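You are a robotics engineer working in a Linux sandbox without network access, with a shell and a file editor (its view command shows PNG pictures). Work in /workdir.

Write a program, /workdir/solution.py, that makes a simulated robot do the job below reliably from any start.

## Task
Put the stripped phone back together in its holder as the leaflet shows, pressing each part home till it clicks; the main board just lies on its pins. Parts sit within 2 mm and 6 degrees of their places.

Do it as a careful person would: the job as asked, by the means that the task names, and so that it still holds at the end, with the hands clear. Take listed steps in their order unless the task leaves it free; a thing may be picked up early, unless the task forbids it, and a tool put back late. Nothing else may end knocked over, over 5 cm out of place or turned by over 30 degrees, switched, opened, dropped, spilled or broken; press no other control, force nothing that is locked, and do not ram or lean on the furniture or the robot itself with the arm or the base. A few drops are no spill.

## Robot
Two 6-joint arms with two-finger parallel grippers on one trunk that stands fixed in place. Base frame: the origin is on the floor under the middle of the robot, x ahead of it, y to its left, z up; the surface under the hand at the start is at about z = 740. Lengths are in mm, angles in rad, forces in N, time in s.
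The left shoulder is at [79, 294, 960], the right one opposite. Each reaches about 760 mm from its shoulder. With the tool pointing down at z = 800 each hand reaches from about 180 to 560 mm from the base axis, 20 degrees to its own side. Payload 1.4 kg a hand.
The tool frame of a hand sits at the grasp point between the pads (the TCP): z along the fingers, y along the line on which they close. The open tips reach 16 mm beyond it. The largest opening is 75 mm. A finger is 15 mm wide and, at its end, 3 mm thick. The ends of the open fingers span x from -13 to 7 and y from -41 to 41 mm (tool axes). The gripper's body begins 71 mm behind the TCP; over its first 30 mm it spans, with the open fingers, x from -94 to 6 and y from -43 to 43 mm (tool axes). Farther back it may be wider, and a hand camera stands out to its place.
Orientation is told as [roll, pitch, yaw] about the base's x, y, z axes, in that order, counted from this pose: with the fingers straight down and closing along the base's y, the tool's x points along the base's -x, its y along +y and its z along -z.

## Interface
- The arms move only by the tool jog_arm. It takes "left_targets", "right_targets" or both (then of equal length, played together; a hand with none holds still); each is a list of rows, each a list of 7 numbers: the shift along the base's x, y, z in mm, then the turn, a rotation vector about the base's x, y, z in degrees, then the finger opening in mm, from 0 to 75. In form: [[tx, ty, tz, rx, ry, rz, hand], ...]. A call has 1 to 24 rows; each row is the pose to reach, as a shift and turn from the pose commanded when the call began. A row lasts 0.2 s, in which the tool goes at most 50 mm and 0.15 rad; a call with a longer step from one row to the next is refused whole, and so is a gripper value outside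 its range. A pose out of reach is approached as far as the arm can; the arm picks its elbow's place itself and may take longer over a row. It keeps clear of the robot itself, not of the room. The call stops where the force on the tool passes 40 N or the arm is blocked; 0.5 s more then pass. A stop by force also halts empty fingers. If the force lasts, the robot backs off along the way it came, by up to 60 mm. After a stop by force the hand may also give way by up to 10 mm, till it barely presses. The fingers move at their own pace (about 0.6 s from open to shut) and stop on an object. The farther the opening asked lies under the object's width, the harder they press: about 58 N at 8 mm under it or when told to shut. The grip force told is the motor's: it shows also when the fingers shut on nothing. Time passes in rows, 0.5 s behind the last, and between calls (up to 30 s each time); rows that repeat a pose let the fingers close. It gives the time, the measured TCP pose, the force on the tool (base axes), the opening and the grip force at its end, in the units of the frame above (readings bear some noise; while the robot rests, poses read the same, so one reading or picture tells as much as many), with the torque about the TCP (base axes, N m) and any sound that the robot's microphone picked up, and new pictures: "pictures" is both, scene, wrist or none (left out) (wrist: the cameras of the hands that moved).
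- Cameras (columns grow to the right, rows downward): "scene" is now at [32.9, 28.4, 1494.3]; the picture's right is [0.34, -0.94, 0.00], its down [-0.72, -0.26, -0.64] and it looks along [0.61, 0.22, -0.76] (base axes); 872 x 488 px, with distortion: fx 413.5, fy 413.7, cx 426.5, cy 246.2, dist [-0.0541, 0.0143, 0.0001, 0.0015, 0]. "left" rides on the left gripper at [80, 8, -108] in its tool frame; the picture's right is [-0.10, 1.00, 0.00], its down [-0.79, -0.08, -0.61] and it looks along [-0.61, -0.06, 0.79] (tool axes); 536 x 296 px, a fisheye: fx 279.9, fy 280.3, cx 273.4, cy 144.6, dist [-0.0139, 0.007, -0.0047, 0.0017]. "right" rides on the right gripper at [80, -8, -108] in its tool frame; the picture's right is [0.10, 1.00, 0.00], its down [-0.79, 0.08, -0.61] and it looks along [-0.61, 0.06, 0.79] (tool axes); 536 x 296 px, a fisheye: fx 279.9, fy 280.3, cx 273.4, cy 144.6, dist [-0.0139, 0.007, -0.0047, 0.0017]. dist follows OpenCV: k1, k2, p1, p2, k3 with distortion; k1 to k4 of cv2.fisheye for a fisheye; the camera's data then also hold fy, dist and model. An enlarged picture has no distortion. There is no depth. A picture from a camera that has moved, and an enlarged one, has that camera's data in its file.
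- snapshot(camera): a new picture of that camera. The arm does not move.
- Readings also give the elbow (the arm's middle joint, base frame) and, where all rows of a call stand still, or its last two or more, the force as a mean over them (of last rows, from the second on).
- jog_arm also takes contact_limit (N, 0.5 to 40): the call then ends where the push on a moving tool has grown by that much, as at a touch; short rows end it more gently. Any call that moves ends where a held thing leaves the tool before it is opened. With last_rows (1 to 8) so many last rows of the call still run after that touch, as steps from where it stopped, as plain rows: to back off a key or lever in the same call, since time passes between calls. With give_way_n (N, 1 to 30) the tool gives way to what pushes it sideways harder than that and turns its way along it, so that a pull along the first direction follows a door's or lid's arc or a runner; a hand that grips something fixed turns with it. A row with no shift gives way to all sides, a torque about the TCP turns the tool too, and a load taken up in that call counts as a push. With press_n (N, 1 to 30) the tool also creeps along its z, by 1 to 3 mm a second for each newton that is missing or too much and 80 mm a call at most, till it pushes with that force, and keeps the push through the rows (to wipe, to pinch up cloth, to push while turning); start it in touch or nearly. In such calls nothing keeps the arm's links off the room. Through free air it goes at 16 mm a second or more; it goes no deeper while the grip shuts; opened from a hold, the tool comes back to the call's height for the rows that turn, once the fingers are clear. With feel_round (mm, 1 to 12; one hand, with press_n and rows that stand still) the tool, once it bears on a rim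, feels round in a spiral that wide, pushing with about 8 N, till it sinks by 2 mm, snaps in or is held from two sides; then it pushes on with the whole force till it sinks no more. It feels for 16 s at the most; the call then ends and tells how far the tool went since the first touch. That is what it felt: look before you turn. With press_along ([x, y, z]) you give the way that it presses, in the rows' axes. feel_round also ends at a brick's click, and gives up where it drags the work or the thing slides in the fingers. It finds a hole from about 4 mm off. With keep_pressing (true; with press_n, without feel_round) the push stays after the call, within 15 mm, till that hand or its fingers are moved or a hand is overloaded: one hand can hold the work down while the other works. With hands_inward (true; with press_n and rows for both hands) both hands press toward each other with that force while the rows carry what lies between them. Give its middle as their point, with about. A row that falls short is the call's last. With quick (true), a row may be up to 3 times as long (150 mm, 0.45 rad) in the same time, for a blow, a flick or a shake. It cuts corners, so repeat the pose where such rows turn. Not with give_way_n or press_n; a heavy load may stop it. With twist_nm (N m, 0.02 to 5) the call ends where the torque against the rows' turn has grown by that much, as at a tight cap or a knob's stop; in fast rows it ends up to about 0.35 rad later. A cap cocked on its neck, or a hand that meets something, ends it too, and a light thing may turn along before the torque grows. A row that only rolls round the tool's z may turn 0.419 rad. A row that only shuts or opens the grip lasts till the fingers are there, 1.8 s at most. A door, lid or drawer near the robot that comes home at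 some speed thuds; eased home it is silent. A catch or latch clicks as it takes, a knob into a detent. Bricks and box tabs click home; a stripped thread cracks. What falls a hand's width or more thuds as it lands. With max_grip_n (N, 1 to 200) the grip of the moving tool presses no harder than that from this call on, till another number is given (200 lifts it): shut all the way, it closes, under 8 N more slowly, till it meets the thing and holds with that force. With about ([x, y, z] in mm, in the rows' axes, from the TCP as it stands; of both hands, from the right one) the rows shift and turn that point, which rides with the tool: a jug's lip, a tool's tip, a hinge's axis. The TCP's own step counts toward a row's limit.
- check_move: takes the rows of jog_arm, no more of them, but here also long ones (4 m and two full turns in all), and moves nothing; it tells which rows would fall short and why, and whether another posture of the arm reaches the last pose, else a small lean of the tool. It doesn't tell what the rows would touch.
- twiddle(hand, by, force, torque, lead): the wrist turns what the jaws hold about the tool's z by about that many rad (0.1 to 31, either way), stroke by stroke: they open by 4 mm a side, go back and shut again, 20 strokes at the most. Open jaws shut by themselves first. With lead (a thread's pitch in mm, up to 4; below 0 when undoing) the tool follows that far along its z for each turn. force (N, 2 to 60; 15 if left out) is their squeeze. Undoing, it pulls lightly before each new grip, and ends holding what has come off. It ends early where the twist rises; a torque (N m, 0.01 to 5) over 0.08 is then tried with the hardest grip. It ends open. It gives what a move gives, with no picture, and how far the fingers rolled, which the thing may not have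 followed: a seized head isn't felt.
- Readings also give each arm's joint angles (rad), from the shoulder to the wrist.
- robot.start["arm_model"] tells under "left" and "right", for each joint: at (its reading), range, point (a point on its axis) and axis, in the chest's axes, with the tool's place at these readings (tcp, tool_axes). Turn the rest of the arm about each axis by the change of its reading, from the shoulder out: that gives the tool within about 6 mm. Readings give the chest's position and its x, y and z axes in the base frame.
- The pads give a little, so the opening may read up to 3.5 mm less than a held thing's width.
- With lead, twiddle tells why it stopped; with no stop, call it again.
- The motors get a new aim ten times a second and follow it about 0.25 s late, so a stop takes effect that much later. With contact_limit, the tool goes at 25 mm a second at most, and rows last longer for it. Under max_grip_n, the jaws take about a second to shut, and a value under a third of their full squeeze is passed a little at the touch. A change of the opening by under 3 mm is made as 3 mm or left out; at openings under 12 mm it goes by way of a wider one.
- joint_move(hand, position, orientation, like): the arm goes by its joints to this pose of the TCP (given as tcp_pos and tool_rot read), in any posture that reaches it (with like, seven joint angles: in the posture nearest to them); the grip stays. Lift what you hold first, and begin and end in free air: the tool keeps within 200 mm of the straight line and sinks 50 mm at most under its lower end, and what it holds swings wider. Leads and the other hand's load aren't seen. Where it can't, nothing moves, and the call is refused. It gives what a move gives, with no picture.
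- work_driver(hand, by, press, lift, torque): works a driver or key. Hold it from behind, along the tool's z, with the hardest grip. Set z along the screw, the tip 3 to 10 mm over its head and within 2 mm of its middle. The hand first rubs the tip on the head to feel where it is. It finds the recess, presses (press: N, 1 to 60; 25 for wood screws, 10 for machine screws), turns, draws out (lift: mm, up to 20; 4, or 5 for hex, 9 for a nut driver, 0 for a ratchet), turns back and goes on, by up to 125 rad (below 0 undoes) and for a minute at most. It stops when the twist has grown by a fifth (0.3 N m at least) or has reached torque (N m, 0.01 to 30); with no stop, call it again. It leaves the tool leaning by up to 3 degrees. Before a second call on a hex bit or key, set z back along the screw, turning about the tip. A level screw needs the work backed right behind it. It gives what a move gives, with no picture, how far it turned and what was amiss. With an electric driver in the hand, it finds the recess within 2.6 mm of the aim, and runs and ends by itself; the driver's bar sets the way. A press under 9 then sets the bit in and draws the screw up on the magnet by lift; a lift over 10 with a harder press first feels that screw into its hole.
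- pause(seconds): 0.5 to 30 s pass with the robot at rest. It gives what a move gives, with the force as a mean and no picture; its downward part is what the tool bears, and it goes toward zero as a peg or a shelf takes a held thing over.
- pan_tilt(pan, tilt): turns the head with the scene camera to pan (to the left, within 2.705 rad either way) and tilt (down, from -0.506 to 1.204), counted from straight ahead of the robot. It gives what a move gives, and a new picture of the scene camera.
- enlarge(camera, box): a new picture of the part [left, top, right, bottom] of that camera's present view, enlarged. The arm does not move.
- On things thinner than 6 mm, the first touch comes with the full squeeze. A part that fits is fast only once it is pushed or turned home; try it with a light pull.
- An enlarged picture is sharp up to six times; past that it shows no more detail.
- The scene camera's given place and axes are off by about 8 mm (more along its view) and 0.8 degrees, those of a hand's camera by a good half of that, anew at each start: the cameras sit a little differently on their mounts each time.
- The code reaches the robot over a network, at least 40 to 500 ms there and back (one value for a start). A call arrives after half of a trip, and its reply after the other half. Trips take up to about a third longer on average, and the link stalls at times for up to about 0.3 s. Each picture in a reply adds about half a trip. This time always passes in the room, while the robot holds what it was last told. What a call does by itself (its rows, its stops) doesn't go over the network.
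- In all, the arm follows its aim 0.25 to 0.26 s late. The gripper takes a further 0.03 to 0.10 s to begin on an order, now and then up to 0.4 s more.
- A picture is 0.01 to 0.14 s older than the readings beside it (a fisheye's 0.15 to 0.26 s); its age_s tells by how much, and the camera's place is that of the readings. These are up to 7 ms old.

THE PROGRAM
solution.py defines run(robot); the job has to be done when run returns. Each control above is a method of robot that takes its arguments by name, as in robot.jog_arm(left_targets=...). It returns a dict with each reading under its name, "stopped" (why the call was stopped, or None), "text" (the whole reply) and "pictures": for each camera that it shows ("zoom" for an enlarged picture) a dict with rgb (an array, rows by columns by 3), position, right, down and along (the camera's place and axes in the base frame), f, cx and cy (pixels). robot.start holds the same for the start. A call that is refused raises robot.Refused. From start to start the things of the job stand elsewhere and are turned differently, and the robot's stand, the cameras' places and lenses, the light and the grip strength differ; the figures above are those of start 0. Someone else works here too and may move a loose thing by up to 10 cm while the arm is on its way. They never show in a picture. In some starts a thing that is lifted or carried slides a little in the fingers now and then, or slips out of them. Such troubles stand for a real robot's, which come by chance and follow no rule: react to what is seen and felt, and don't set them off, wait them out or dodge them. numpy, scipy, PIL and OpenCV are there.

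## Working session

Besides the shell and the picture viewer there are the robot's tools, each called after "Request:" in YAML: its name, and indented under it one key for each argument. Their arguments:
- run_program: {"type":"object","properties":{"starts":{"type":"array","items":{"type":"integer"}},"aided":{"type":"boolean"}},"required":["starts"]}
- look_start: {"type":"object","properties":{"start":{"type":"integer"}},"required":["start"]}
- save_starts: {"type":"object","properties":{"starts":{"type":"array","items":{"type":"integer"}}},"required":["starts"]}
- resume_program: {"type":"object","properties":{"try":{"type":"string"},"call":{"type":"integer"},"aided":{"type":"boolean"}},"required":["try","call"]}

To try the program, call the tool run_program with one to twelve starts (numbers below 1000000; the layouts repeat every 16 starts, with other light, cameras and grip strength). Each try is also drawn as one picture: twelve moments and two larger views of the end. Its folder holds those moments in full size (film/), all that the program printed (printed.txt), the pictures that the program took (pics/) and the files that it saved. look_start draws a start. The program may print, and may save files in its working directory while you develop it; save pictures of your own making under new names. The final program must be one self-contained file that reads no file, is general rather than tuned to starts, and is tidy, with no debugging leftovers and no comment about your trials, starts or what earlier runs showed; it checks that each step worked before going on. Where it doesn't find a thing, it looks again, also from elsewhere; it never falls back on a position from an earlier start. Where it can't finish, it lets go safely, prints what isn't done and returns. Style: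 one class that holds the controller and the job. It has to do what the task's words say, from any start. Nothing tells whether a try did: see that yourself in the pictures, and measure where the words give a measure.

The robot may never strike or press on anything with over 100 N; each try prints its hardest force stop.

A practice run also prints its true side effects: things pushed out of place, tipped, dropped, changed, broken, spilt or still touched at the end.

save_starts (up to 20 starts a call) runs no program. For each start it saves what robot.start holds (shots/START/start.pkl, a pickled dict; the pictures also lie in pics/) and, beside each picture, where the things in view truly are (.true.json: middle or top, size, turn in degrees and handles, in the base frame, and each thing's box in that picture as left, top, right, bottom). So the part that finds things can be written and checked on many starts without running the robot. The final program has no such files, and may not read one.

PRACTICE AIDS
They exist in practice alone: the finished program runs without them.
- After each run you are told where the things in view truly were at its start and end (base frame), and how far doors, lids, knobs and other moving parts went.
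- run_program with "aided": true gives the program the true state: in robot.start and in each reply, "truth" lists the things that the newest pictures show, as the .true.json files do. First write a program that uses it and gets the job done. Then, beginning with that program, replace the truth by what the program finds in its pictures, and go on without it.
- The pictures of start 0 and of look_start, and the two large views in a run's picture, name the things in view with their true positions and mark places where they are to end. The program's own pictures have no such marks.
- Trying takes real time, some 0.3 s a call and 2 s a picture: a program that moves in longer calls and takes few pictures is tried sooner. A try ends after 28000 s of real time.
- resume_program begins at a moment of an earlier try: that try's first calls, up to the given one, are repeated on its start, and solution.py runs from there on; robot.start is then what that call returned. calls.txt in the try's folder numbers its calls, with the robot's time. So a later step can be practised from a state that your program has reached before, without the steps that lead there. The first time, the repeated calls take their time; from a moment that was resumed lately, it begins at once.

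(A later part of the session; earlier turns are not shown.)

Request:
run_program:
  starts: [16,20,24,29,30,31,17,26]
  aided: true

```text
start 16: the program ran to its end; ended at 860 s after 494 calls; force stops 0; side effects: none; picture: runs/024_start16/film.png
truly, at the start (base frame, mm): main board middle [464.0, 155.0, 756.0], turned -80.0 degrees; processor shield middle [535.0, 80.0, 756.0], turned -58.0 degrees; camera unit middle [595.0, 80.0, 758.0], turned -108.0 degrees; earpiece unit middle [600.0, -130.0, 757.0], turned -78.0 degrees; charging port unit middle [540.0, -133.0, 757.0], turned -160.0 degrees; loudspeaker unit middle [480.0, -130.0, 757.0], turned -65.0 degrees; vibration motor middle [475.0, 80.0, 757.0], turned -90.0 degrees; slim battery middle [560.0, -210.0, 757.0], turned -106.0 degrees; back cover middle [578.0, 165.0, 751.0], turned -90.0 degrees; clamped phone frame middle [530.0, -25.0, 765.0], turned -90.0 degrees; beige job board middle [530.0, -25.0, 748.0], turned -90.0 degrees
truly, at the end (base frame, mm): main board middle [465.0, 154.0, 756.0], turned -80.0 degrees; processor shield middle [536.0, 79.0, 756.0], turned -58.0 degrees; camera unit middle [582.0, -11.0, 781.0], turned -90.0 degrees; earpiece unit middle [584.0, -39.0, 780.0], turned -90.0 degrees; charging port unit middle [479.0, -26.0, 780.0], turned -89.0 degrees; loudspeaker unit middle [481.0, -131.0, 757.0], turned -65.0 degrees; vibration motor middle [479.0, -8.0, 781.0], turned -117.0 degrees; slim battery middle [561.0, -211.0, 757.0], turned -106.0 degrees; back cover middle [579.0, 164.0, 751.0], turned -90.0 degrees
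0.11 0.08 0.32]
[455 790s]   seen [-2.2 4.3 15.0 0.3 -0.2 -0.1] (true [483.0, -7.0, 795.0] -120.00 0 [792.0, 798.0])
[457 793s]   lined 2 [-0.1 1.9 4.9 -0.3 -0.8 0.4]
[458 793s]     fit#97 H 0.78 327 [0.2 0.1 0.3 0.0 0.1 -0.0] sd [0.07 0.03 0.2 ]
[458 793s]     fit#98 motor 0.91 75 [-0.0 -0.0 0.1 -0.2 -0.1 0.0] sd [0.11 0.08 0.32]
[458 793s]   seen [-0.3 1.9 7.2 -0.5 -1.1 0.4] (true [481.0, -9.0, 787.0] -119.00 1 [784.0, 790.0])
[460 796s]   lined 2 [-0.6 1.7 5.0 -0.5 -0.8 0.6]
[461 799s]   down [-1.0 -1.5 -0.1 -2.0 -0.2 0.4] [-6.1, -3.2, 5.6]
[463 800s]     fit#99 H 0.77 249 [0.1 -0.2 -0.5 0.1 0.1 0.0] sd [0.1  0.03 0.26]
[463 800s]     fit#100 motor 0.91 69 [0.2 0.1 -1.0 -0.2 0.4 -0.0] sd [0.13 0.1  0.38]
[463 800s]   seen [-0.2 -0.2 1.0 -2.2 0.2 0.3] (true [479.0, -8.0, 781.0] -119.00 2 [778.0, 784.0])
[467 806s]     fit#101 H 0.77 436 [0.2 0.3 0.1 -0.1 0.3 0.1] sd [0.08 0.02 0.24]
[467 806s]     fit#102 motor 0.94 89 [-0.2 0.0 0.6 -0.1 -0.5 -0.0] sd [0.11 0.07 0.33]
[467 806s]   INSPECTED [-0.4 -0.2 1.6 -0.1 -0.5 0.3] (0.39 1.68) (true [479.0, -8.0, 781.0] -119.00 0 [778.0, 784.0])
[467 806s] -- step motor
[471 815s]   lined 3 [-0.7 2.2 6.1 -0.1 1.3 -0.2]
[472 818s]   down [-0.5 -0.2 0.2 -1.4 1.8 -0.2] [-7.7, -4.9, 5.3]
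[473 820s]   force [-6.08, -2.87, 16.91] [3, 111, 46, 4, 139, 3]
[474 822s]   force [-4.25, -2.3, 20.85] [3, 136, 55, 10, 182, 3]
[475 824s]   force [-2.79, -1.78, 24.13] [3, 151, 70, 7, 214, 4]
[479 828s]     fit#103 H 0.78 514 [-0.7 -0.0 0.1 0.0 0.3 0.0] sd [0.08 0.02 0.23]
[479 828s]     fit#104 motor 0.95 95 [0.0 0.3 0.4 -0.2 0.6 0.0] sd [0.09 0.06 0.31]
[479 828s]   INSPECTED [-0.3 0.1 1.4 -0.2 0.6 0.3] (0.36 1.50) (true [479.0, -8.0, 781.0] -119.00 1 [778.0, 785.0])
[479 828s] -- step motor
[484 839s]   lined 4 [-1.5 1.0 6.3 -2.3 2.5 -2.3]
[485 842s]   down [-1.2 -1.5 0.1 -3.4 2.9 -2.4] [-7.5, -3.9, 5.3]
[486 844s]   force [-4.42, -2.29, 17.18] [4, 112, 45, 4, 147, 5]
[487 846s]   force [-2.67, -1.97, 21.68] [4, 134, 59, 4, 191, 6]
[488 848s]   force [-3.0, -1.83, 24.61] [4, 150, 69, 5, 226, 8]
[493 854s]     fit#105 H 0.80 457 [-0.5 -0.3 0.3 0.1 0.3 0.1] sd [0.09 0.02 0.27]
[493 854s]     fit#106 motor 0.86 99 [0.2 -0.1 -0.1 -0.3 -0.4 0.0] sd [0.11 0.05 0.36]
[493 854s]   INSPECTED [-0.2 -0.0 0.9 -0.3 -0.4 0.3] (0.21 0.97) (true [479.0, -8.0, 781.0] -117.00 0 [778.0, 784.0])
Given up: the motor does not go home. Not fitted: motor, loudspeaker, main board, shield, battery, back cover.
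calls 494 zooms 63 sim 859.7 real 1446 cpu 55

start 20: the program ran to its end; ended at 643 s after 429 calls; force stops 0; side effects: none; picture: runs/024_start20/film.png
truly, at the start (base frame, mm): main board middle [464.0, 155.0, 756.0], turned -80.0 degrees; processor shield middle [535.0, 80.0, 756.0], turned -58.0 degrees; camera unit middle [595.0, 80.0, 758.0], turned -108.0 degrees; earpiece unit middle [600.0, -130.0, 757.0], turned -78.0 degrees; charging port unit middle [540.0, -133.0, 757.0], turned -160.0 degrees; loudspeaker unit middle [480.0, -130.0, 757.0], turned -65.0 degrees; vibration motor middle [475.0, 80.0, 757.0], turned -90.0 degrees; slim battery middle [560.0, -210.0, 757.0], turned -106.0 degrees; back cover middle [578.0, 165.0, 751.0], turned -90.0 degrees; clamped phone frame middle [530.0, -25.0, 765.0], turned -90.0 degrees; beige job board middle [530.0, -25.0, 748.0], turned -90.0 degrees
truly, at the end (base frame, mm): main board middle [559.0, -25.0, 781.0], turned -90.0 degrees; processor shield middle [559.0, -25.0, 783.0], turned -89.0 degrees; camera unit middle [582.0, -10.0, 781.0], turned -90.0 degrees; charging port unit middle [479.0, -25.0, 780.0], turned -91.0 degrees; loudspeaker unit middle [480.0, -42.0, 780.0], turned -90.0 degrees; vibration motor middle [479.0, -8.0, 780.0], turned -90.0 degrees; slim battery middle [518.0, -25.0, 781.0], turned -90.0 degrees; back cover middle [531.0, -25.0, 782.0], turned -90.0 degrees
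, 6.4]
[381 570s] HEARD snap
[381 570s]   force [-6.07, -3.32, 17.07] [0, 125, 46, 20, 1, -1]
[383 573s] -- step back cover
[383 573s] PLAN back cover left 0 26 0.61 from [-187.5 47.5 -30.5 0.0 -0.0 -0.0] to [0.0 0.0 0.0 0.0 0.0 0.0] cpu 0.43
[387 585s]     fit#92 back cover 0.99 259 [-4.1 -0.9 -1.5 0.0 0.2 0.1] sd [0.03 0.07 0.06]
[390 588s]   lined 3 [2.1 6.8 15.5 2.0 -0.2 -0.0]
[395 594s]   lined 5 [0.4 0.8 1.0 -0.1 -1.3 -0.6]
[397 597s]   gripped [(57.6, 10.8), (57.4, 17.3)] [0.7 0.8 1.4 -0.1 -1.2 -0.7]
[397 597s] -- step back cover
[400 601s]     fit#93 H 0.85 163 [-0.3 2.8 1.0 0.2 -0.3 -0.0] sd [0.09 0.13 0.21]
[400 601s]     fit#94 back cover 1.00 237 [-0.1 0.4 -0.0 -0.1 1.0 -0.3] sd [0.03 0.07 0.05]
[400 601s]   seen [5.3 -5.6 10.6 0.3 0.5 -1.3] (true [527.0, -30.0, 793.0] -91.00 1 [787.0, 798.0])
[405 607s]   lined 5 [0.8 1.7 7.0 1.0 0.1 0.1]
[406 607s]     fit#95 H 0.78 254 [0.9 0.4 -0.1 0.0 0.5 -0.0] sd [0.06 0.11 0.12]
[406 607s]     fit#96 back cover 0.95 234 [-0.0 -0.3 -0.3 -1.6 -0.0 0.0] sd [0.03 0.07 0.05]
[406 607s]   seen [-0.2 1.0 9.2 -0.6 -0.4 0.1] (true [535.0, -25.0, 791.0] -90.00 1 [785.0, 796.0])
[409 610s]   lined 3 [1.6 1.5 7.1 0.3 0.5 0.0]
[410 614s]   down [0.8 0.7 3.5 -0.1 0.9 0.1] [-9.1, 8.2, 7.2]
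[412 614s]     fit#97 H 0.81 257 [0.1 -3.0 -0.2 -0.0 -0.3 -0.1] sd [0.06 0.08 0.09]
[412 614s]     fit#98 back cover 0.96 231 [0.0 -0.4 -0.5 -2.3 -0.1 -0.0] sd [0.04 0.07 0.05]
[412 614s]   seen [1.1 4.1 4.7 -2.3 0.9 0.2] (true [535.0, -26.0, 786.0] -90.00 2 [779.0, 794.0])
[415 617s]     fit#99 H 0.85 232 [0.1 0.1 0.3 0.0 0.1 -0.0] sd [0.06 0.09 0.11]
[415 617s]     fit#100 back cover 0.97 230 [0.0 -0.0 -0.0 -0.0 -0.0 -0.0] sd [0.04 0.07 0.05]
[415 617s]   seen [2.5 6.0 12.2 -1.6 0.3 0.2] (true [537.0, -28.0, 794.0] -90.00 2 [787.0, 801.0])
[417 620s]   lined 2 [1.0 0.7 4.5 -0.0 0.8 0.2]
[418 623s]   down [-0.4 -1.2 -0.6 -0.6 1.3 0.0] [-6.4, 6.0, 5.8]
[420 624s]     fit#101 H 0.94 186 [-0.5 -0.8 0.3 0.0 -0.1 0.1] sd [0.07 0.08 0.08]
[420 624s]     fit#102 back cover 0.97 202 [0.1 0.1 0.8 0.5 -0.8 0.0] sd [0.04 0.07 0.05]
[420 624s]   seen [0.2 0.3 1.4 -0.0 0.5 0.1] (true [531.0, -25.0, 783.0] -90.00 0 [778.0, 789.0])
[421 628s]   down [0.4 -0.2 -0.3 -0.1 0.7 0.0] [-10.1, 7.5, 4.7]
[422 629s]   force [-5.1, 3.93, 18.22] [-1, 129, 51, 52, -51, 3]
[423 631s] HEARD snap
[423 631s]   force [-6.25, 5.41, 20.9] [-1, 146, 64, 64, -64, 5]
[427 636s] -- step back cover
The phone is back together.
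calls 429 zooms 62 sim 642.7 real 1162 cpu 49

start 24: the program ran to its end; ended at 437 s after 180 calls; force stops 0; side effects: none; picture: runs/024_start24/film.png
truly, at the start (base frame, mm): main board middle [464.0, 155.0, 756.0], turned -80.0 degrees; processor shield middle [535.0, 80.0, 756.0], turned -58.0 degrees; camera unit middle [595.0, 80.0, 758.0], turned -108.0 degrees; earpiece unit middle [600.0, -130.0, 757.0], turned -78.0 degrees; charging port unit middle [540.0, -133.0, 757.0], turned -160.0 degrees; loudspeaker unit middle [480.0, -130.0, 757.0], turned -65.0 degrees; vibration motor middle [475.0, 80.0, 757.0], turned -90.0 degrees; slim battery middle [560.0, -210.0, 757.0], turned -106.0 degrees; back cover middle [566.0, 185.0, 751.0], turned 12.0 degrees; clamped phone frame middle [530.0, -25.0, 765.0], turned -90.0 degrees; beige job board middle [530.0, -25.0, 748.0], turned -90.0 degrees
truly, at the end (base frame, mm): main board middle [464.0, 155.0, 756.0], turned -80.0 degrees; processor shield middle [535.0, 80.0, 756.0], turned -58.0 degrees; camera unit middle [595.0, 80.0, 758.0], turned -108.0 degrees; earpiece unit middle [600.0, -130.0, 757.0], turned -78.0 degrees; charging port unit middle [540.0, -133.0, 757.0], turned -160.0 degrees; loudspeaker unit middle [480.0, -130.0, 757.0], turned -65.0 degrees; vibration motor middle [475.0, 80.0, 757.0], turned -90.0 degrees; slim battery middle [560.0, -210.0, 757.0], turned -106.0 degrees; back cover middle [566.0, 185.0, 751.0], turned 12.0 degrees
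 80 [-0.7 -1.6 -0.4 13.5 1.1 -0.9] sd [0.19 1.7  0.5 ]
With the earpiece: it is not where it was.
[109 286s] -- step earpiece
[113 295s]     fit#38 H 0.81 377 [1.5 -14.0 19.2 0.3 0.1 0.5] sd [0.06 0.67 0.97]
[113 295s] FOUND earpiece [-0.2 -46.9 0.0 0.0 0.0 0.0] (true [600.0, -130.0, 757.0] -78.00 0 [754.0, 760.0])
[113 295s] -- step earpiece
[113 295s] PLAN earpiece right 0 34 0.80 from [-0.2 -46.9 0.0 0.0 0.0 0.0] to [13.0 53.5 0.0 0.0 0.0 0.0] cpu 1.06
[116 307s]     fit#39 earpiece 0.64 89 [0.6 1.3 5.6 5.2 -4.3 -0.6] sd [0.11 0.57 0.28]
[116 307s]     fit#40 earpiece 0.00 0 [-0.0 0.0 -0.0 0.0 -0.0 -0.0] sd [2.49 5.04 3.88]
[116 307s]     fit#41 earpiece 0.67 91 [-2.1 -0.7 0.2 -8.3 9.0 -8.7] sd [0.21 0.66 0.28]
[119 313s]   lined 3 [-5.7 2.4 20.3 5.5 -0.1 -3.4]
[124 320s]   lined 5 [-1.1 -0.3 1.4 2.8 -0.6 -0.7]
[128 328s]   gripped [(25.9, 0.0), (25.9, 0.1)] [-6.4 3.5 24.5 5.4 0.3 -0.3]
With the earpiece: the fingers did not take it squarely.
[128 328s] -- step earpiece
[128 328s] PLAN earpiece left 0 42 1.80 from [0.2 -52.2 0.4 -9.9 7.1 13.8] to [13.0 53.5 0.0 0.0 0.0 0.0] cpu 8.49
[132 349s]     fit#42 earpiece 0.47 136 [-2.2 -5.1 -1.0 -2.5 -1.1 0.4] sd [0.03 0.47 0.19]
[133 349s]     fit#43 earpiece 0.69 78 [-2.2 1.6 -0.8 -0.7 -3.9 -4.3] sd [0.4  0.75 0.45]
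[140 362s]   lined 7 [3.2 1.2 8.9 -4.9 7.7 7.2]
[147 372s]   lined 7 [1.1 -0.5 0.9 -12.4 1.8 1.0]
[151 380s]   gripped [(25.9, 0.0), (25.9, 0.0)] [-1.3 5.0 17.7 -10.5 2.1 1.7]
With the earpiece: the fingers did not take it squarely.
[151 380s] -- step earpiece
[151 380s] PLAN earpiece right 0 34 0.90 from [0.0 -50.2 -0.5 -0.8 -3.9 -6.1] to [13.0 53.5 0.0 0.0 0.0 0.0] cpu 1.25
[155 394s]     fit#44 earpiece 0.59 125 [-0.1 3.4 -2.7 2.3 2.9 4.6] sd [0.04 0.37 0.22]
[157 396s]     fit#45 earpiece 0.31 58 [-0.8 -0.2 -0.5 -0.9 0.7 1.0] sd [0.23 1.   0.55]
[157 396s]     fit#46 earpiece 0.21 68 [4.1 2.2 1.4 2.5 5.8 -0.4] sd [0.36 1.27 0.63]
[157 396s]     fit#47 earpiece 0.71 80 [1.0 4.3 -2.3 2.0 -1.1 -3.4] sd [0.09 0.76 0.47]
[160 400s]   lined 3 [-2.7 3.5 15.5 -1.9 -1.6 -3.4]
[171 417s]   lined 11 [-0.0 0.3 1.2 -5.5 2.6 0.4]
[173 421s]   gripped [(21.3, 7.0), (21.1, 18.2)] [0.0 0.2 1.3 -5.5 2.5 0.5]
Given up: the earpiece does not go home. Not fitted: earpiece, camera, charging port, motor, loudspeaker, main board, shield, battery, back cover.
[175 425s]   lined 1 [-1.1 -0.5 0.4 -1.0 0.9 0.1]
[176 427s]   down [-0.2 -0.3 -0.6 -1.1 0.8 0.1] [-5.1, -3.4, 7.1]
calls 180 zooms 32 sim 436.9 real 701 cpu 80

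start 29: the program ran to its end; ended at 676 s after 461 calls; force stops 0; side effects: none; picture: runs/024_start29/film.png
truly, at the start (base frame, mm): main board middle [464.0, 155.0, 756.0], turned -80.0 degrees; processor shield middle [535.0, 80.0, 756.0], turned -58.0 degrees; camera unit middle [595.0, 80.0, 758.0], turned -108.0 degrees; earpiece unit middle [600.0, -130.0, 757.0], turned -78.0 degrees; charging port unit middle [540.0, -133.0, 757.0], turned -160.0 degrees; loudspeaker unit middle [480.0, -130.0, 757.0], turned -65.0 degrees; vibration motor middle [475.0, 80.0, 757.0], turned -90.0 degrees; slim battery middle [560.0, -210.0, 757.0], turned -106.0 degrees; back cover middle [572.0, 181.0, 751.0], turned 83.0 degrees; clamped phone frame middle [530.0, -25.0, 765.0], turned -90.0 degrees; beige job board middle [530.0, -25.0, 748.0], turned -90.0 degrees
truly, at the end (base frame, mm): main board middle [464.0, 155.0, 756.0], turned -80.0 degrees; processor shield middle [535.0, 80.0, 756.0], turned -58.0 degrees; camera unit middle [581.0, -10.0, 781.0], turned -90.0 degrees; earpiece unit middle [584.0, -38.0, 780.0], turned -90.0 degrees; charging port unit middle [478.0, -25.0, 780.0], turned -90.0 degrees; loudspeaker unit middle [480.0, -130.0, 757.0], turned -65.0 degrees; vibration motor middle [478.0, -7.0, 781.0], turned -88.0 degrees; slim battery middle [560.0, -210.0, 757.0], turned -106.0 degrees; back cover middle [572.0, 181.0, 751.0], turned 83.0 degrees
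 0.07 0.31]
[430 625s]   seen [-2.8 5.7 17.4 1.5 -0.0 0.4] (true [484.0, -5.0, 797.0] -90.00 2 [794.0, 801.0])
[432 627s]   lined 2 [-0.8 1.9 6.0 0.6 -0.4 1.2]
[433 627s]     fit#97 H 0.80 334 [0.3 -0.1 -0.1 -0.0 0.1 -0.1] sd [0.06 0.02 0.18]
[433 627s]     fit#98 motor 0.93 76 [-0.0 -0.0 0.2 -0.0 -0.1 0.0] sd [0.09 0.07 0.3 ]
[433 627s]   seen [-1.1 2.0 8.7 0.7 -0.6 1.2] (true [480.0, -7.0, 788.0] -89.00 1 [785.0, 792.0])
[433 627s]   lined 0 [-1.1 2.0 6.2 0.7 -0.6 1.2]
[434 630s]   down [-0.7 -1.0 0.4 -0.4 -0.8 1.4] [-4.6, -2.4, 3.3]
[436 631s]     fit#99 H 0.76 233 [-0.5 -0.3 0.1 0.1 0.0 0.1] sd [0.08 0.02 0.23]
[436 631s]     fit#100 motor 0.85 71 [0.2 0.1 -0.7 -0.4 0.2 -0.0] sd [0.13 0.08 0.39]
[436 631s]   seen [-0.1 -0.1 0.8 -0.7 -0.6 1.3] (true [478.0, -7.0, 781.0] -89.00 0 [778.0, 784.0])
[440 636s]     fit#101 H 0.76 484 [-1.1 -0.4 0.1 -0.1 0.3 0.2] sd [0.08 0.02 0.22]
[440 636s]     fit#102 motor 0.93 99 [-0.1 0.1 0.2 -0.4 -0.9 -0.0] sd [0.09 0.06 0.29]
[440 636s]   INSPECTED [-0.2 -0.1 1.2 -0.3 -0.9 1.3] (0.27 1.37) (true [478.0, -7.0, 781.0] -88.00 0 [778.0, 784.0])
[440 636s] -- step motor
[443 642s]   lined 2 [-0.7 2.9 8.6 1.1 1.2 2.2]
[444 646s]   down [-0.0 -0.8 -0.5 -0.1 1.1 2.4] [-8.1, -3.9, 3.4]
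[445 647s]   force [-4.83, -1.87, 15.07] [3, 97, 47, 14, 136, 0]
[446 649s]   force [-5.3, -2.04, 19.07] [1, 114, 71, 11, 181, -1]
[447 650s]   force [-1.13, -0.65, 22.3] [1, 130, 78, 17, 214, -3]
[451 654s]     fit#103 H 0.77 502 [-0.3 -0.0 0.2 -0.0 0.2 0.1] sd [0.08 0.02 0.23]
[451 654s]     fit#104 motor 0.90 100 [-0.1 0.1 0.5 -0.1 -0.1 0.0] sd [0.09 0.06 0.3 ]
[451 654s]   INSPECTED [-0.4 -0.0 1.5 -0.1 -0.1 1.3] (0.40 1.53) (true [478.0, -7.0, 781.0] -88.00 0 [778.0, 784.0])
[451 654s] -- step motor
[452 659s]   lined 0 [-1.5 3.8 11.2 0.5 1.8 2.1]
[453 662s]   down [-0.3 -0.4 -0.7 -1.0 1.6 2.2] [-6.8, -3.5, 4.0]
[454 664s]   force [-1.88, -0.54, 14.39] [1, 100, 42, 18, 135, 1]
[455 666s]   force [-2.05, -0.59, 18.63] [-2, 120, 58, 19, 181, -1]
[456 667s]   force [-2.1, -0.7, 21.58] [-1, 136, 68, 24, 216, 0]
[460 671s]     fit#105 H 0.78 508 [-0.3 -0.1 -0.4 -0.1 0.2 -0.0] sd [0.07 0.02 0.22]
[460 671s]     fit#106 motor 0.91 95 [-0.1 -0.0 0.6 0.2 0.3 0.0] sd [0.1  0.06 0.29]
[460 671s]   INSPECTED [-0.4 -0.1 1.5 0.2 0.3 1.3] (0.47 1.59) (true [478.0, -7.0, 781.0] -88.00 0 [778.0, 784.0])
Given up: the motor does not go home. Not fitted: motor, loudspeaker, main board, shield, battery, back cover.
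calls 461 zooms 63 sim 676.5 real 1218 cpu 52

start 30: the program ran to its end; ended at 718 s after 486 calls; force stops 0; side effects: none; picture: runs/024_start30/film.png
truly, at the start (base frame, mm): main board middle [464.0, 105.0, 756.0], turned -80.0 degrees; processor shield middle [535.0, 30.0, 756.0], turned -58.0 degrees; camera unit middle [595.0, 30.0, 758.0], turned -108.0 degrees; earpiece unit middle [600.0, -180.0, 757.0], turned -78.0 degrees; charging port unit middle [540.0, -183.0, 757.0], turned -160.0 degrees; loudspeaker unit middle [480.0, -180.0, 757.0], turned -65.0 degrees; vibration motor middle [475.0, 30.0, 757.0], turned -90.0 degrees; slim battery middle [560.0, -260.0, 757.0], turned -106.0 degrees; back cover middle [547.0, 130.0, 751.0], turned -14.0 degrees; clamped phone frame middle [530.0, -75.0, 765.0], turned -90.0 degrees; beige job board middle [530.0, -75.0, 748.0], turned -90.0 degrees
truly, at the end (base frame, mm): main board middle [559.0, -75.0, 781.0], turned -90.0 degrees; processor shield middle [559.0, -75.0, 783.0], turned -90.0 degrees; camera unit middle [582.0, -60.0, 781.0], turned -90.0 degrees; charging port unit middle [479.0, -75.0, 780.0], turned -90.0 degrees; loudspeaker unit middle [480.0, -92.0, 780.0], turned -90.0 degrees; vibration motor middle [479.0, -58.0, 780.0], turned -165.0 degrees; slim battery middle [518.0, -75.0, 781.0], turned -90.0 degrees; back cover middle [531.0, -75.0, 782.0], turned -90.0 degrees; clamped phone frame middle [531.0, -75.0, 765.0], turned -90.0 degrees; beige job board middle [530.0, -75.0, 748.0], turned -90.0 degrees
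8s]     fit#98 battery 0.79 224 [-0.1 0.4 -0.4 0.3 0.0 -0.1] sd [0.03 0.12 0.13]
[441 648s]   seen [-1.0 1.3 7.5 -0.5 0.6 -0.1] (true [518.0, -74.0, 788.0] -90.00 1 [784.0, 792.0])
[443 650s]   lined 2 [-0.3 1.4 4.9 -0.4 0.3 -0.2]
[444 654s]   down [-0.2 -0.3 0.1 -1.1 0.2 0.0] [-5.7, -3.6, 4.5]
[446 654s]     fit#99 H 0.62 485 [-0.7 0.1 0.3 -0.0 0.1 0.1] sd [0.02 0.06 0.08]
[446 654s]     fit#100 battery 0.76 220 [0.0 -0.5 0.6 -0.2 0.0 0.1] sd [0.03 0.15 0.16]
[446 654s]   seen [0.2 -0.4 1.7 -1.2 0.2 0.0] (true [517.0, -75.0, 782.0] -90.00 1 [778.0, 786.0])
[447 659s]   down [0.7 -0.7 0.1 -1.3 0.1 0.2] [-6.9, -2.9, 4.9]
[448 660s]   force [-1.45, -0.6, 15.68] [1, 113, 41, 6, 16, 2]
[449 662s] HEARD snap
[449 662s]   force [-5.37, -1.81, 18.82] [0, 124, 58, 3, 18, 1]
[453 667s] -- step battery
[453 667s] -- step back cover
[453 667s] PLAN back cover right 0 42 1.35 from [-205.0 17.5 -30.5 0.0 -0.0 75.0] to [0.0 0.0 0.0 0.0 0.0 0.0] cpu 0.71
[456 673s]     fit#101 back cover 0.97 260 [-0.7 1.7 0.6 0.5 0.2 1.5] sd [0.03 0.08 0.04]
[459 676s]   lined 3 [4.9 3.7 20.2 2.2 -1.3 -0.2]
[463 680s]   lined 4 [-0.7 -0.2 -0.5 2.3 -0.2 -0.2]
[465 684s]   gripped [(57.7, 8.9), (57.4, 17.7)] [-0.5 0.2 -0.4 2.3 -0.3 -0.2]
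[465 684s] -- step back cover
[468 690s]     fit#102 H 0.84 209 [1.1 0.6 0.5 0.0 -0.1 -0.4] sd [0.06 0.12 0.08]
[468 690s]     fit#103 back cover 1.00 155 [0.0 0.6 1.6 0.3 0.1 -0.1] sd [0.06 0.09 0.06]
[468 690s]   seen [-6.0 2.0 17.7 -1.0 0.9 1.3] (true [532.0, -69.0, 800.0] -89.00 1 [793.0, 806.0])
[472 695s]   lined 4 [-1.4 0.9 3.3 -0.0 0.6 0.0]
[473 695s]     fit#104 H 0.88 153 [-0.6 -0.7 0.1 0.1 -0.0 0.1] sd [0.09 0.1  0.1 ]
[473 695s]     fit#105 back cover 1.00 155 [-0.0 -0.0 0.0 0.0 0.0 0.0] sd [0.07 0.09 0.07]
[473 695s]   seen [-0.9 1.6 5.7 -0.1 0.6 -0.1] (true [532.0, -74.0, 788.0] -90.00 1 [782.0, 793.0])
[476 698s]   lined 3 [-1.0 1.0 4.1 0.3 -0.2 0.0]
[477 701s]   down [0.6 -0.2 -0.5 -0.1 -0.7 -0.2] [-6.1, -3.4, 6.3]
[479 702s]     fit#106 H 0.97 115 [0.6 0.3 -0.0 0.1 -0.0 -0.1] sd [0.14 0.13 0.14]
[479 702s]     fit#107 back cover 0.99 112 [0.0 0.0 0.0 0.0 0.1 -0.0] sd [0.07 0.09 0.07]
[479 702s]   seen [-0.0 0.3 1.2 -0.0 -0.5 -0.1] (true [531.0, -75.0, 783.0] -90.00 1 [778.0, 789.0])
[480 706s]   down [0.1 -0.0 -0.3 -0.1 -0.6 -0.1] [-6.4, -3.7, 7.9]
[481 707s] HEARD snap
[481 707s]   force [-6.39, -2.29, 20.15] [0, 112, 45, 111, -53, 0]
[485 713s] -- step back cover
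The phone is back together.
calls 486 zooms 68 sim 717.6 real 1303 cpu 80

start 31: the program ran to its end; ended at 1220 s after 904 calls; force stops 0; side effects: none; picture: runs/024_start31/film.png
truly, at the start (base frame, mm): main board middle [464.0, 155.0, 756.0], turned -80.0 degrees; processor shield middle [535.0, 80.0, 756.0], turned -58.0 degrees; camera unit middle [595.0, 80.0, 758.0], turned -108.0 degrees; earpiece unit middle [600.0, -130.0, 757.0], turned -78.0 degrees; charging port unit middle [540.0, -133.0, 757.0], turned -160.0 degrees; loudspeaker unit middle [480.0, -130.0, 757.0], turned -65.0 degrees; vibration motor middle [475.0, 80.0, 757.0], turned -90.0 degrees; slim battery middle [560.0, -210.0, 757.0], turned -106.0 degrees; back cover middle [560.0, 176.0, 751.0], turned -90.0 degrees; clamped phone frame middle [530.0, -25.0, 765.0], turned -90.0 degrees; beige job board middle [530.0, -25.0, 748.0], turned -90.0 degrees
truly, at the end (base frame, mm): main board middle [559.0, -25.0, 781.0], turned -90.0 degrees; processor shield middle [564.0, -22.0, 785.0], turned -84.0 degrees; camera unit middle [582.0, -10.0, 781.0], turned -90.0 degrees; earpiece unit middle [584.0, -38.0, 780.0], turned -90.0 degrees; charging port unit middle [479.0, -25.0, 780.0], turned -89.0 degrees; loudspeaker unit middle [480.0, -43.0, 780.0], turned -88.0 degrees; vibration motor middle [479.0, -8.0, 780.0], turned -85.0 degrees; slim battery middle [561.0, -210.0, 757.0], turned -106.0 degrees; back cover middle [560.0, 176.0, 751.0], turned -90.0 degrees
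1.6 -5.8 -6.2 -5.1 -7.1 11.7] sd [0.09 0.39 0.29]
[871 1146s]     fit#229 shield 0.24 72 [-4.5 1.2 -2.8 4.1 2.6 -1.2] sd [1.86 0.09 1.03]
[871 1146s]     fit#230 shield 0.48 67 [5.6 1.0 3.6 0.6 1.2 0.9] sd [0.86 0.12 0.47]
With the shield: it is not where it was.
[871 1146s] -- step shield
[875 1154s]     fit#231 H 0.76 364 [1.5 -6.4 8.3 -1.0 -0.5 0.5] sd [0.06 0.6  0.86]
[875 1154s] FOUND shield [4.5 -62.1 6.0 0.0 0.0 0.0] (true [564.0, -22.0, 785.0] -84.00 8 [781.0, 788.0])
[875 1154s] -- step shield
[875 1154s] PLAN shield right 0 26 0.61 from [4.5 -62.1 6.0 0.0 0.0 0.0] to [0.0 28.0 4.0 0.0 0.0 0.0] cpu 1.05
[878 1164s]     fit#232 shield 0.62 79 [0.8 0.2 -1.2 7.3 -0.7 -1.0] sd [0.11 0.56 0.59]
[878 1164s]     fit#233 shield 0.47 86 [2.8 0.0 4.3 4.3 -1.9 -1.6] sd [0.61 0.09 0.66]
[878 1164s]     fit#234 shield 0.44 102 [-0.2 2.5 3.9 19.4 -11.4 0.7] sd [0.27 0.16 0.44]
With the shield: it is not where it was.
[878 1164s] -- step shield
[881 1171s]     fit#235 H 0.77 365 [1.5 -6.4 8.3 -1.1 -0.5 0.5] sd [0.06 0.6  0.86]
[881 1171s] FOUND shield [-193.7 -102.5 -30.0 0.0 0.0 0.0] (true [564.0, -22.0, 785.0] -84.00 8 [781.0, 788.0])
[881 1171s] -- step shield
[881 1171s] PLAN shield left 0 34 0.80 from [-193.7 -102.5 -30.0 0.0 0.0 0.0] to [0.0 28.0 4.0 0.0 0.0 0.0] cpu 1.12
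[884 1180s]     fit#236 shield 0.78 80 [-0.3 -0.0 -0.7 0.2 0.7 0.8] sd [0.05 0.37 0.25]
[886 1182s]   lined 2 [0.8 6.0 11.8 1.2 0.1 0.2]
[890 1186s]   lined 4 [0.6 0.5 0.5 0.3 1.5 0.4]
[894 1195s]   gripped [(36.1, 0.0), (36.1, 0.0)] [5.4 9.8 20.0 3.1 0.3 0.5]
With the shield: the fingers did not take it squarely.
[894 1195s] -- step shield
[894 1195s] PLAN shield right 90 38 0.94 from [-196.2 -105.8 -30.5 0.0 0.0 0.8] to [0.0 28.0 4.0 0.0 0.0 0.0] cpu 1.38
[899 1208s]     fit#237 shield 0.54 122 [-1.7 2.9 2.8 0.1 0.1 -0.9] sd [0.51 0.06 0.24]
[900 1208s]     fit#238 shield 0.54 50 [4.5 1.9 2.7 5.8 -4.5 -0.8] sd [0.76 0.07 0.26]
[900 1208s]     fit#239 shield 0.49 49 [-7.7 -0.8 2.6 -1.1 -6.1 -0.5] sd [0.82 0.07 0.25]
[900 1208s]     fit#240 shield 0.63 46 [4.9 1.9 2.6 1.9 -2.7 -0.5] sd [0.79 0.06 0.27]
With the shield: it is not where it was.
[900 1208s] -- step shield
[904 1218s]     fit#241 H 0.77 365 [1.5 -6.3 8.2 -1.0 -0.5 0.5] sd [0.06 0.6  0.86]
[904 1218s] FOUND shield [-38.4 -72.4 -18.0 0.0 0.0 -82.5] (true [564.0, -22.0, 785.0] -84.00 8 [781.0, 788.0])
Given up: the shield does not go home. Not fitted: shield, battery, back cover.
calls 904 zooms 142 sim 1217.5 real 2243 cpu 134

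start 17: the program ran to its end; ended at 443 s after 195 calls; force stops 1, the hardest at 40 N; side effects: none; picture: runs/024_start17/film.png
truly, at the start (base frame, mm): main board middle [464.0, 155.0, 756.0], turned -80.0 degrees; processor shield middle [535.0, 80.0, 756.0], turned -58.0 degrees; camera unit middle [595.0, 80.0, 758.0], turned -108.0 degrees; earpiece unit middle [600.0, -130.0, 757.0], turned -78.0 degrees; charging port unit middle [540.0, -133.0, 757.0], turned -160.0 degrees; loudspeaker unit middle [480.0, -130.0, 757.0], turned -65.0 degrees; vibration motor middle [475.0, 80.0, 757.0], turned -90.0 degrees; slim battery middle [560.0, -210.0, 757.0], turned -106.0 degrees; back cover middle [578.0, 165.0, 751.0], turned -90.0 degrees; clamped phone frame middle [530.0, -25.0, 765.0], turned -90.0 degrees; beige job board middle [530.0, -25.0, 748.0], turned -90.0 degrees
truly, at the end (base frame, mm): main board middle [464.0, 155.0, 756.0], turned -80.0 degrees; processor shield middle [535.0, 80.0, 756.0], turned -58.0 degrees; camera unit middle [595.0, 80.0, 758.0], turned -108.0 degrees; earpiece unit middle [600.0, -130.0, 757.0], turned -78.0 degrees; charging port unit middle [540.0, -133.0, 757.0], turned -160.0 degrees; loudspeaker unit middle [480.0, -130.0, 757.0], turned -65.0 degrees; vibration motor middle [475.0, 80.0, 757.0], turned -90.0 degrees; slim battery middle [560.0, -210.0, 757.0], turned -106.0 degrees; back cover middle [578.0, 165.0, 751.0], turned -90.0 degrees
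FOUND earpiece [16.4 -46.8 2.0 0.0 0.0 0.0] (true [600.0, -130.0, 757.0] -78.00 0 [754.0, 760.0])
[167 338s] -- step earpiece
[167 338s] PLAN earpiece right 0 34 0.80 from [16.4 -46.8 2.0 0.0 0.0 0.0] to [13.0 53.5 0.0 0.0 0.0 0.0] cpu 1.10
[170 350s]     fit#31 earpiece 0.66 96 [-1.5 4.3 -2.4 -0.1 -1.5 -2.9] sd [0.18 0.67 0.39]
[170 350s] -- step earpiece
[170 350s] PLAN earpiece left 0 38 3.42 from [2.0 -53.6 -0.4 -0.1 -1.5 -2.9] to [13.0 53.5 0.0 0.0 0.0 0.0] cpu 9.31
[174 371s]     fit#32 earpiece 0.45 153 [-0.0 -2.6 2.5 0.2 -0.1 2.7] sd [0.07 0.48 0.21]
[175 371s]     fit#33 earpiece 0.56 81 [1.7 1.7 0.5 4.1 -3.6 -4.6] sd [0.18 1.06 0.6 ]
[175 371s]     fit#34 earpiece 0.51 73 [1.6 6.6 -2.4 1.1 -0.9 0.9] sd [0.27 1.33 0.6 ]
[175 371s]     fit#35 earpiece 0.31 62 [-0.7 -1.3 -0.4 6.4 3.5 -4.0] sd [0.29 1.18 0.35]
With the earpiece: it is not where it was.
[175 371s] -- step earpiece
[179 380s]     fit#36 H 0.83 372 [0.2 -8.2 10.9 -0.5 0.2 0.5] sd [0.05 0.61 0.89]
[179 380s] FOUND earpiece [16.4 -46.8 2.0 0.0 0.0 0.0] (true [600.0, -130.0, 757.0] -78.00 0 [754.0, 760.0])
[179 380s] -- step earpiece
[179 380s] PLAN earpiece right 0 34 0.80 from [16.4 -46.8 2.0 0.0 0.0 0.0] to [13.0 53.5 0.0 0.0 0.0 0.0] cpu 1.06
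[182 391s]     fit#37 earpiece 0.69 91 [-1.6 2.4 -1.3 -0.7 2.2 3.5] sd [0.12 0.82 0.47]
[182 391s] -- step earpiece
[182 391s] PLAN earpiece left 0 42 3.90 from [2.7 -55.4 0.0 0.0 0.0 3.4] to [13.0 53.5 0.0 0.0 0.0 0.0] cpu 13.09
[186 416s]     fit#38 earpiece 0.47 149 [0.8 -3.2 -1.2 0.1 0.2 -2.4] sd [0.06 0.57 0.22]
[187 416s]     fit#39 earpiece 0.62 74 [0.6 4.8 -0.8 6.3 -0.4 -3.9] sd [0.13 1.11 0.6 ]
[187 416s]     fit#40 earpiece 0.48 79 [-2.0 -5.5 2.5 0.1 3.3 5.8] sd [0.36 0.97 0.36]
[187 416s]     fit#41 earpiece 0.32 78 [-0.7 3.4 1.7 4.1 -2.2 2.2] sd [0.3  0.99 0.39]
With the earpiece: it is not where it was.
[187 416s] -- step earpiece
[191 425s]     fit#42 H 0.83 372 [0.2 -8.1 10.8 -0.5 0.2 0.5] sd [0.05 0.61 0.89]
[191 425s] FOUND earpiece [16.4 -46.8 2.0 0.0 0.0 0.0] (true [600.0, -130.0, 757.0] -78.00 0 [754.0, 760.0])
[191 425s] -- step earpiece
[191 425s] PLAN earpiece right 0 34 0.80 from [16.4 -46.8 2.0 0.0 0.0 0.0] to [13.0 53.5 0.0 0.0 0.0 0.0] cpu 1.14
[194 438s]     fit#43 earpiece 0.75 114 [0.5 -1.2 0.9 -1.9 0.8 1.2] sd [0.15 0.65 0.37]
Given up: the earpiece does not go home. Not fitted: earpiece, camera, charging port, motor, loudspeaker, main board, shield, battery, back cover.
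calls 195 zooms 33 sim 443.1 real 791 cpu 102

start 26: the program ran to its end; ended at 1531 s after 1016 calls; force stops 0; side effects: none; picture: runs/024_start26/film.png
truly, at the start (base frame, mm): main board middle [464.0, 155.0, 756.0], turned -80.0 degrees; processor shield middle [535.0, 80.0, 756.0], turned -58.0 degrees; camera unit middle [595.0, 80.0, 758.0], turned -108.0 degrees; earpiece unit middle [600.0, -130.0, 757.0], turned -78.0 degrees; charging port unit middle [540.0, -133.0, 757.0], turned -160.0 degrees; loudspeaker unit middle [480.0, -130.0, 757.0], turned -65.0 degrees; vibration motor middle [475.0, 80.0, 757.0], turned -90.0 degrees; slim battery middle [560.0, -210.0, 757.0], turned -106.0 degrees; back cover middle [583.0, 187.0, 751.0], turned -56.0 degrees; clamped phone frame middle [530.0, -25.0, 765.0], turned -90.0 degrees; beige job board middle [530.0, -25.0, 748.0], turned -90.0 degrees
truly, at the end (base frame, mm): main board middle [559.0, -25.0, 781.0], turned -90.0 degrees; processor shield middle [559.0, -25.0, 783.0], turned -91.0 degrees; camera unit middle [582.0, -10.0, 781.0], turned -90.0 degrees; charging port unit middle [479.0, -25.0, 780.0], turned -91.0 degrees; loudspeaker unit middle [480.0, -42.0, 780.0], turned -90.0 degrees; slim battery middle [518.0, -25.0, 781.0], turned -90.0 degrees; back cover middle [531.0, -25.0, 782.0], turned -90.0 degrees
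   force [-4.39, -2.43, 16.33] [0, 108, 61, 20, 14, -6]
[961 1438s]   force [0.59, 1.06, 20.27] [0, 125, 73, 28, 18, -7]
[968 1446s]     fit#209 H 0.63 586 [-0.4 0.7 0.5 0.1 -0.2 -0.1] sd [0.02 0.05 0.07]
[968 1446s]     fit#210 battery 0.79 290 [-0.2 -0.2 0.4 -0.2 -0.0 -0.4] sd [0.03 0.12 0.13]
[968 1446s]   INSPECTED [-0.3 0.5 1.4 -0.2 -0.0 -0.1] (0.57 1.44) (true [518.0, -25.0, 782.0] -90.00 0 [778.0, 785.0])
[968 1446s] -- step battery
[971 1453s]   lined 2 [-1.7 2.3 9.3 1.8 1.0 -5.9]
[972 1456s]   down [0.0 -0.7 -1.9 0.7 0.5 -5.8] [-9.8, -5.0, 3.2]
[973 1458s]   force [-0.51, 0.07, 15.46] [-1, 110, 51, 29, 14, -7]
[974 1460s] HEARD snap
[974 1460s]   force [0.25, 0.25, 19.85] [-1, 131, 63, 40, 20, -9]
[976 1463s] -- step back cover
[976 1463s] PLAN back cover left 0 26 0.61 from [-210.0 52.5 -30.5 -0.0 -0.0 30.0] to [0.0 0.0 0.0 0.0 0.0 0.0] cpu 0.48
[980 1476s]     fit#211 back cover 0.98 282 [-3.9 1.0 -1.4 0.3 0.5 4.0] sd [0.03 0.07 0.06]
[984 1481s]   lined 4 [2.7 4.2 13.0 0.9 -2.1 -1.1]
[989 1487s]   lined 5 [0.3 1.0 -0.2 2.6 -0.5 -0.5]
[991 1491s]   gripped [(57.6, 8.8), (57.2, 20.6)] [0.2 1.1 -0.2 2.6 -0.5 -0.5]
[991 1491s] -- step back cover
[994 1495s]     fit#212 H 0.86 228 [-0.1 0.3 1.0 0.1 -0.1 -0.2] sd [0.07 0.09 0.18]
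[994 1495s]     fit#213 back cover 0.96 226 [-0.1 0.4 -0.6 0.1 0.3 0.3] sd [0.04 0.08 0.05]
[994 1495s]   seen [3.5 0.0 13.2 -1.6 -0.2 0.6] (true [531.0, -28.0, 795.0] -89.00 2 [789.0, 802.0])
[998 1501s]   lined 4 [1.3 1.0 5.8 -0.1 0.2 -0.1]
[999 1501s]     fit#214 H 0.86 249 [0.9 -0.5 0.9 0.2 -0.1 -0.1] sd [0.06 0.09 0.11]
[999 1501s]     fit#215 back cover 0.96 223 [-0.0 0.3 0.7 1.9 0.4 -0.0] sd [0.04 0.08 0.05]
[999 1501s]   seen [0.4 1.9 8.0 1.7 0.7 -0.0] (true [532.0, -25.0, 790.0] -90.00 2 [783.0, 798.0])
[1004 1507s]   lined 5 [0.7 1.5 4.5 0.7 -0.6 0.1]
[1005 1510s]   down [-1.2 0.2 -0.8 0.2 0.0 0.0] [-6.6, 5.4, 5.5]
[1007 1511s]     fit#216 H 0.91 200 [-0.7 0.5 -0.3 -0.0 0.0 0.2] sd [0.07 0.08 0.09]
[1007 1511s]     fit#217 back cover 0.99 188 [-0.1 -0.0 0.0 -0.1 0.1 0.0] sd [0.04 0.08 0.05]
[1007 1511s]   seen [0.2 0.4 1.1 0.4 0.0 -0.2] (true [531.0, -25.0, 783.0] -90.00 1 [778.0, 789.0])
[1008 1515s]   down [0.4 -0.1 -0.4 0.3 0.1 -0.2] [-9.9, 8.6, 5.9]
[1009 1517s]   force [-6.21, 4.1, 17.89] [0, 127, 53, 47, -33, 2]
[1010 1519s] HEARD snap
[1010 1519s]   force [-2.41, 2.28, 21.1] [-1, 145, 64, 59, -43, 1]
[1014 1525s] -- step back cover
The phone is back together.
calls 1016 zooms 123 sim 1531.3 real 2620 cpu 96
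```

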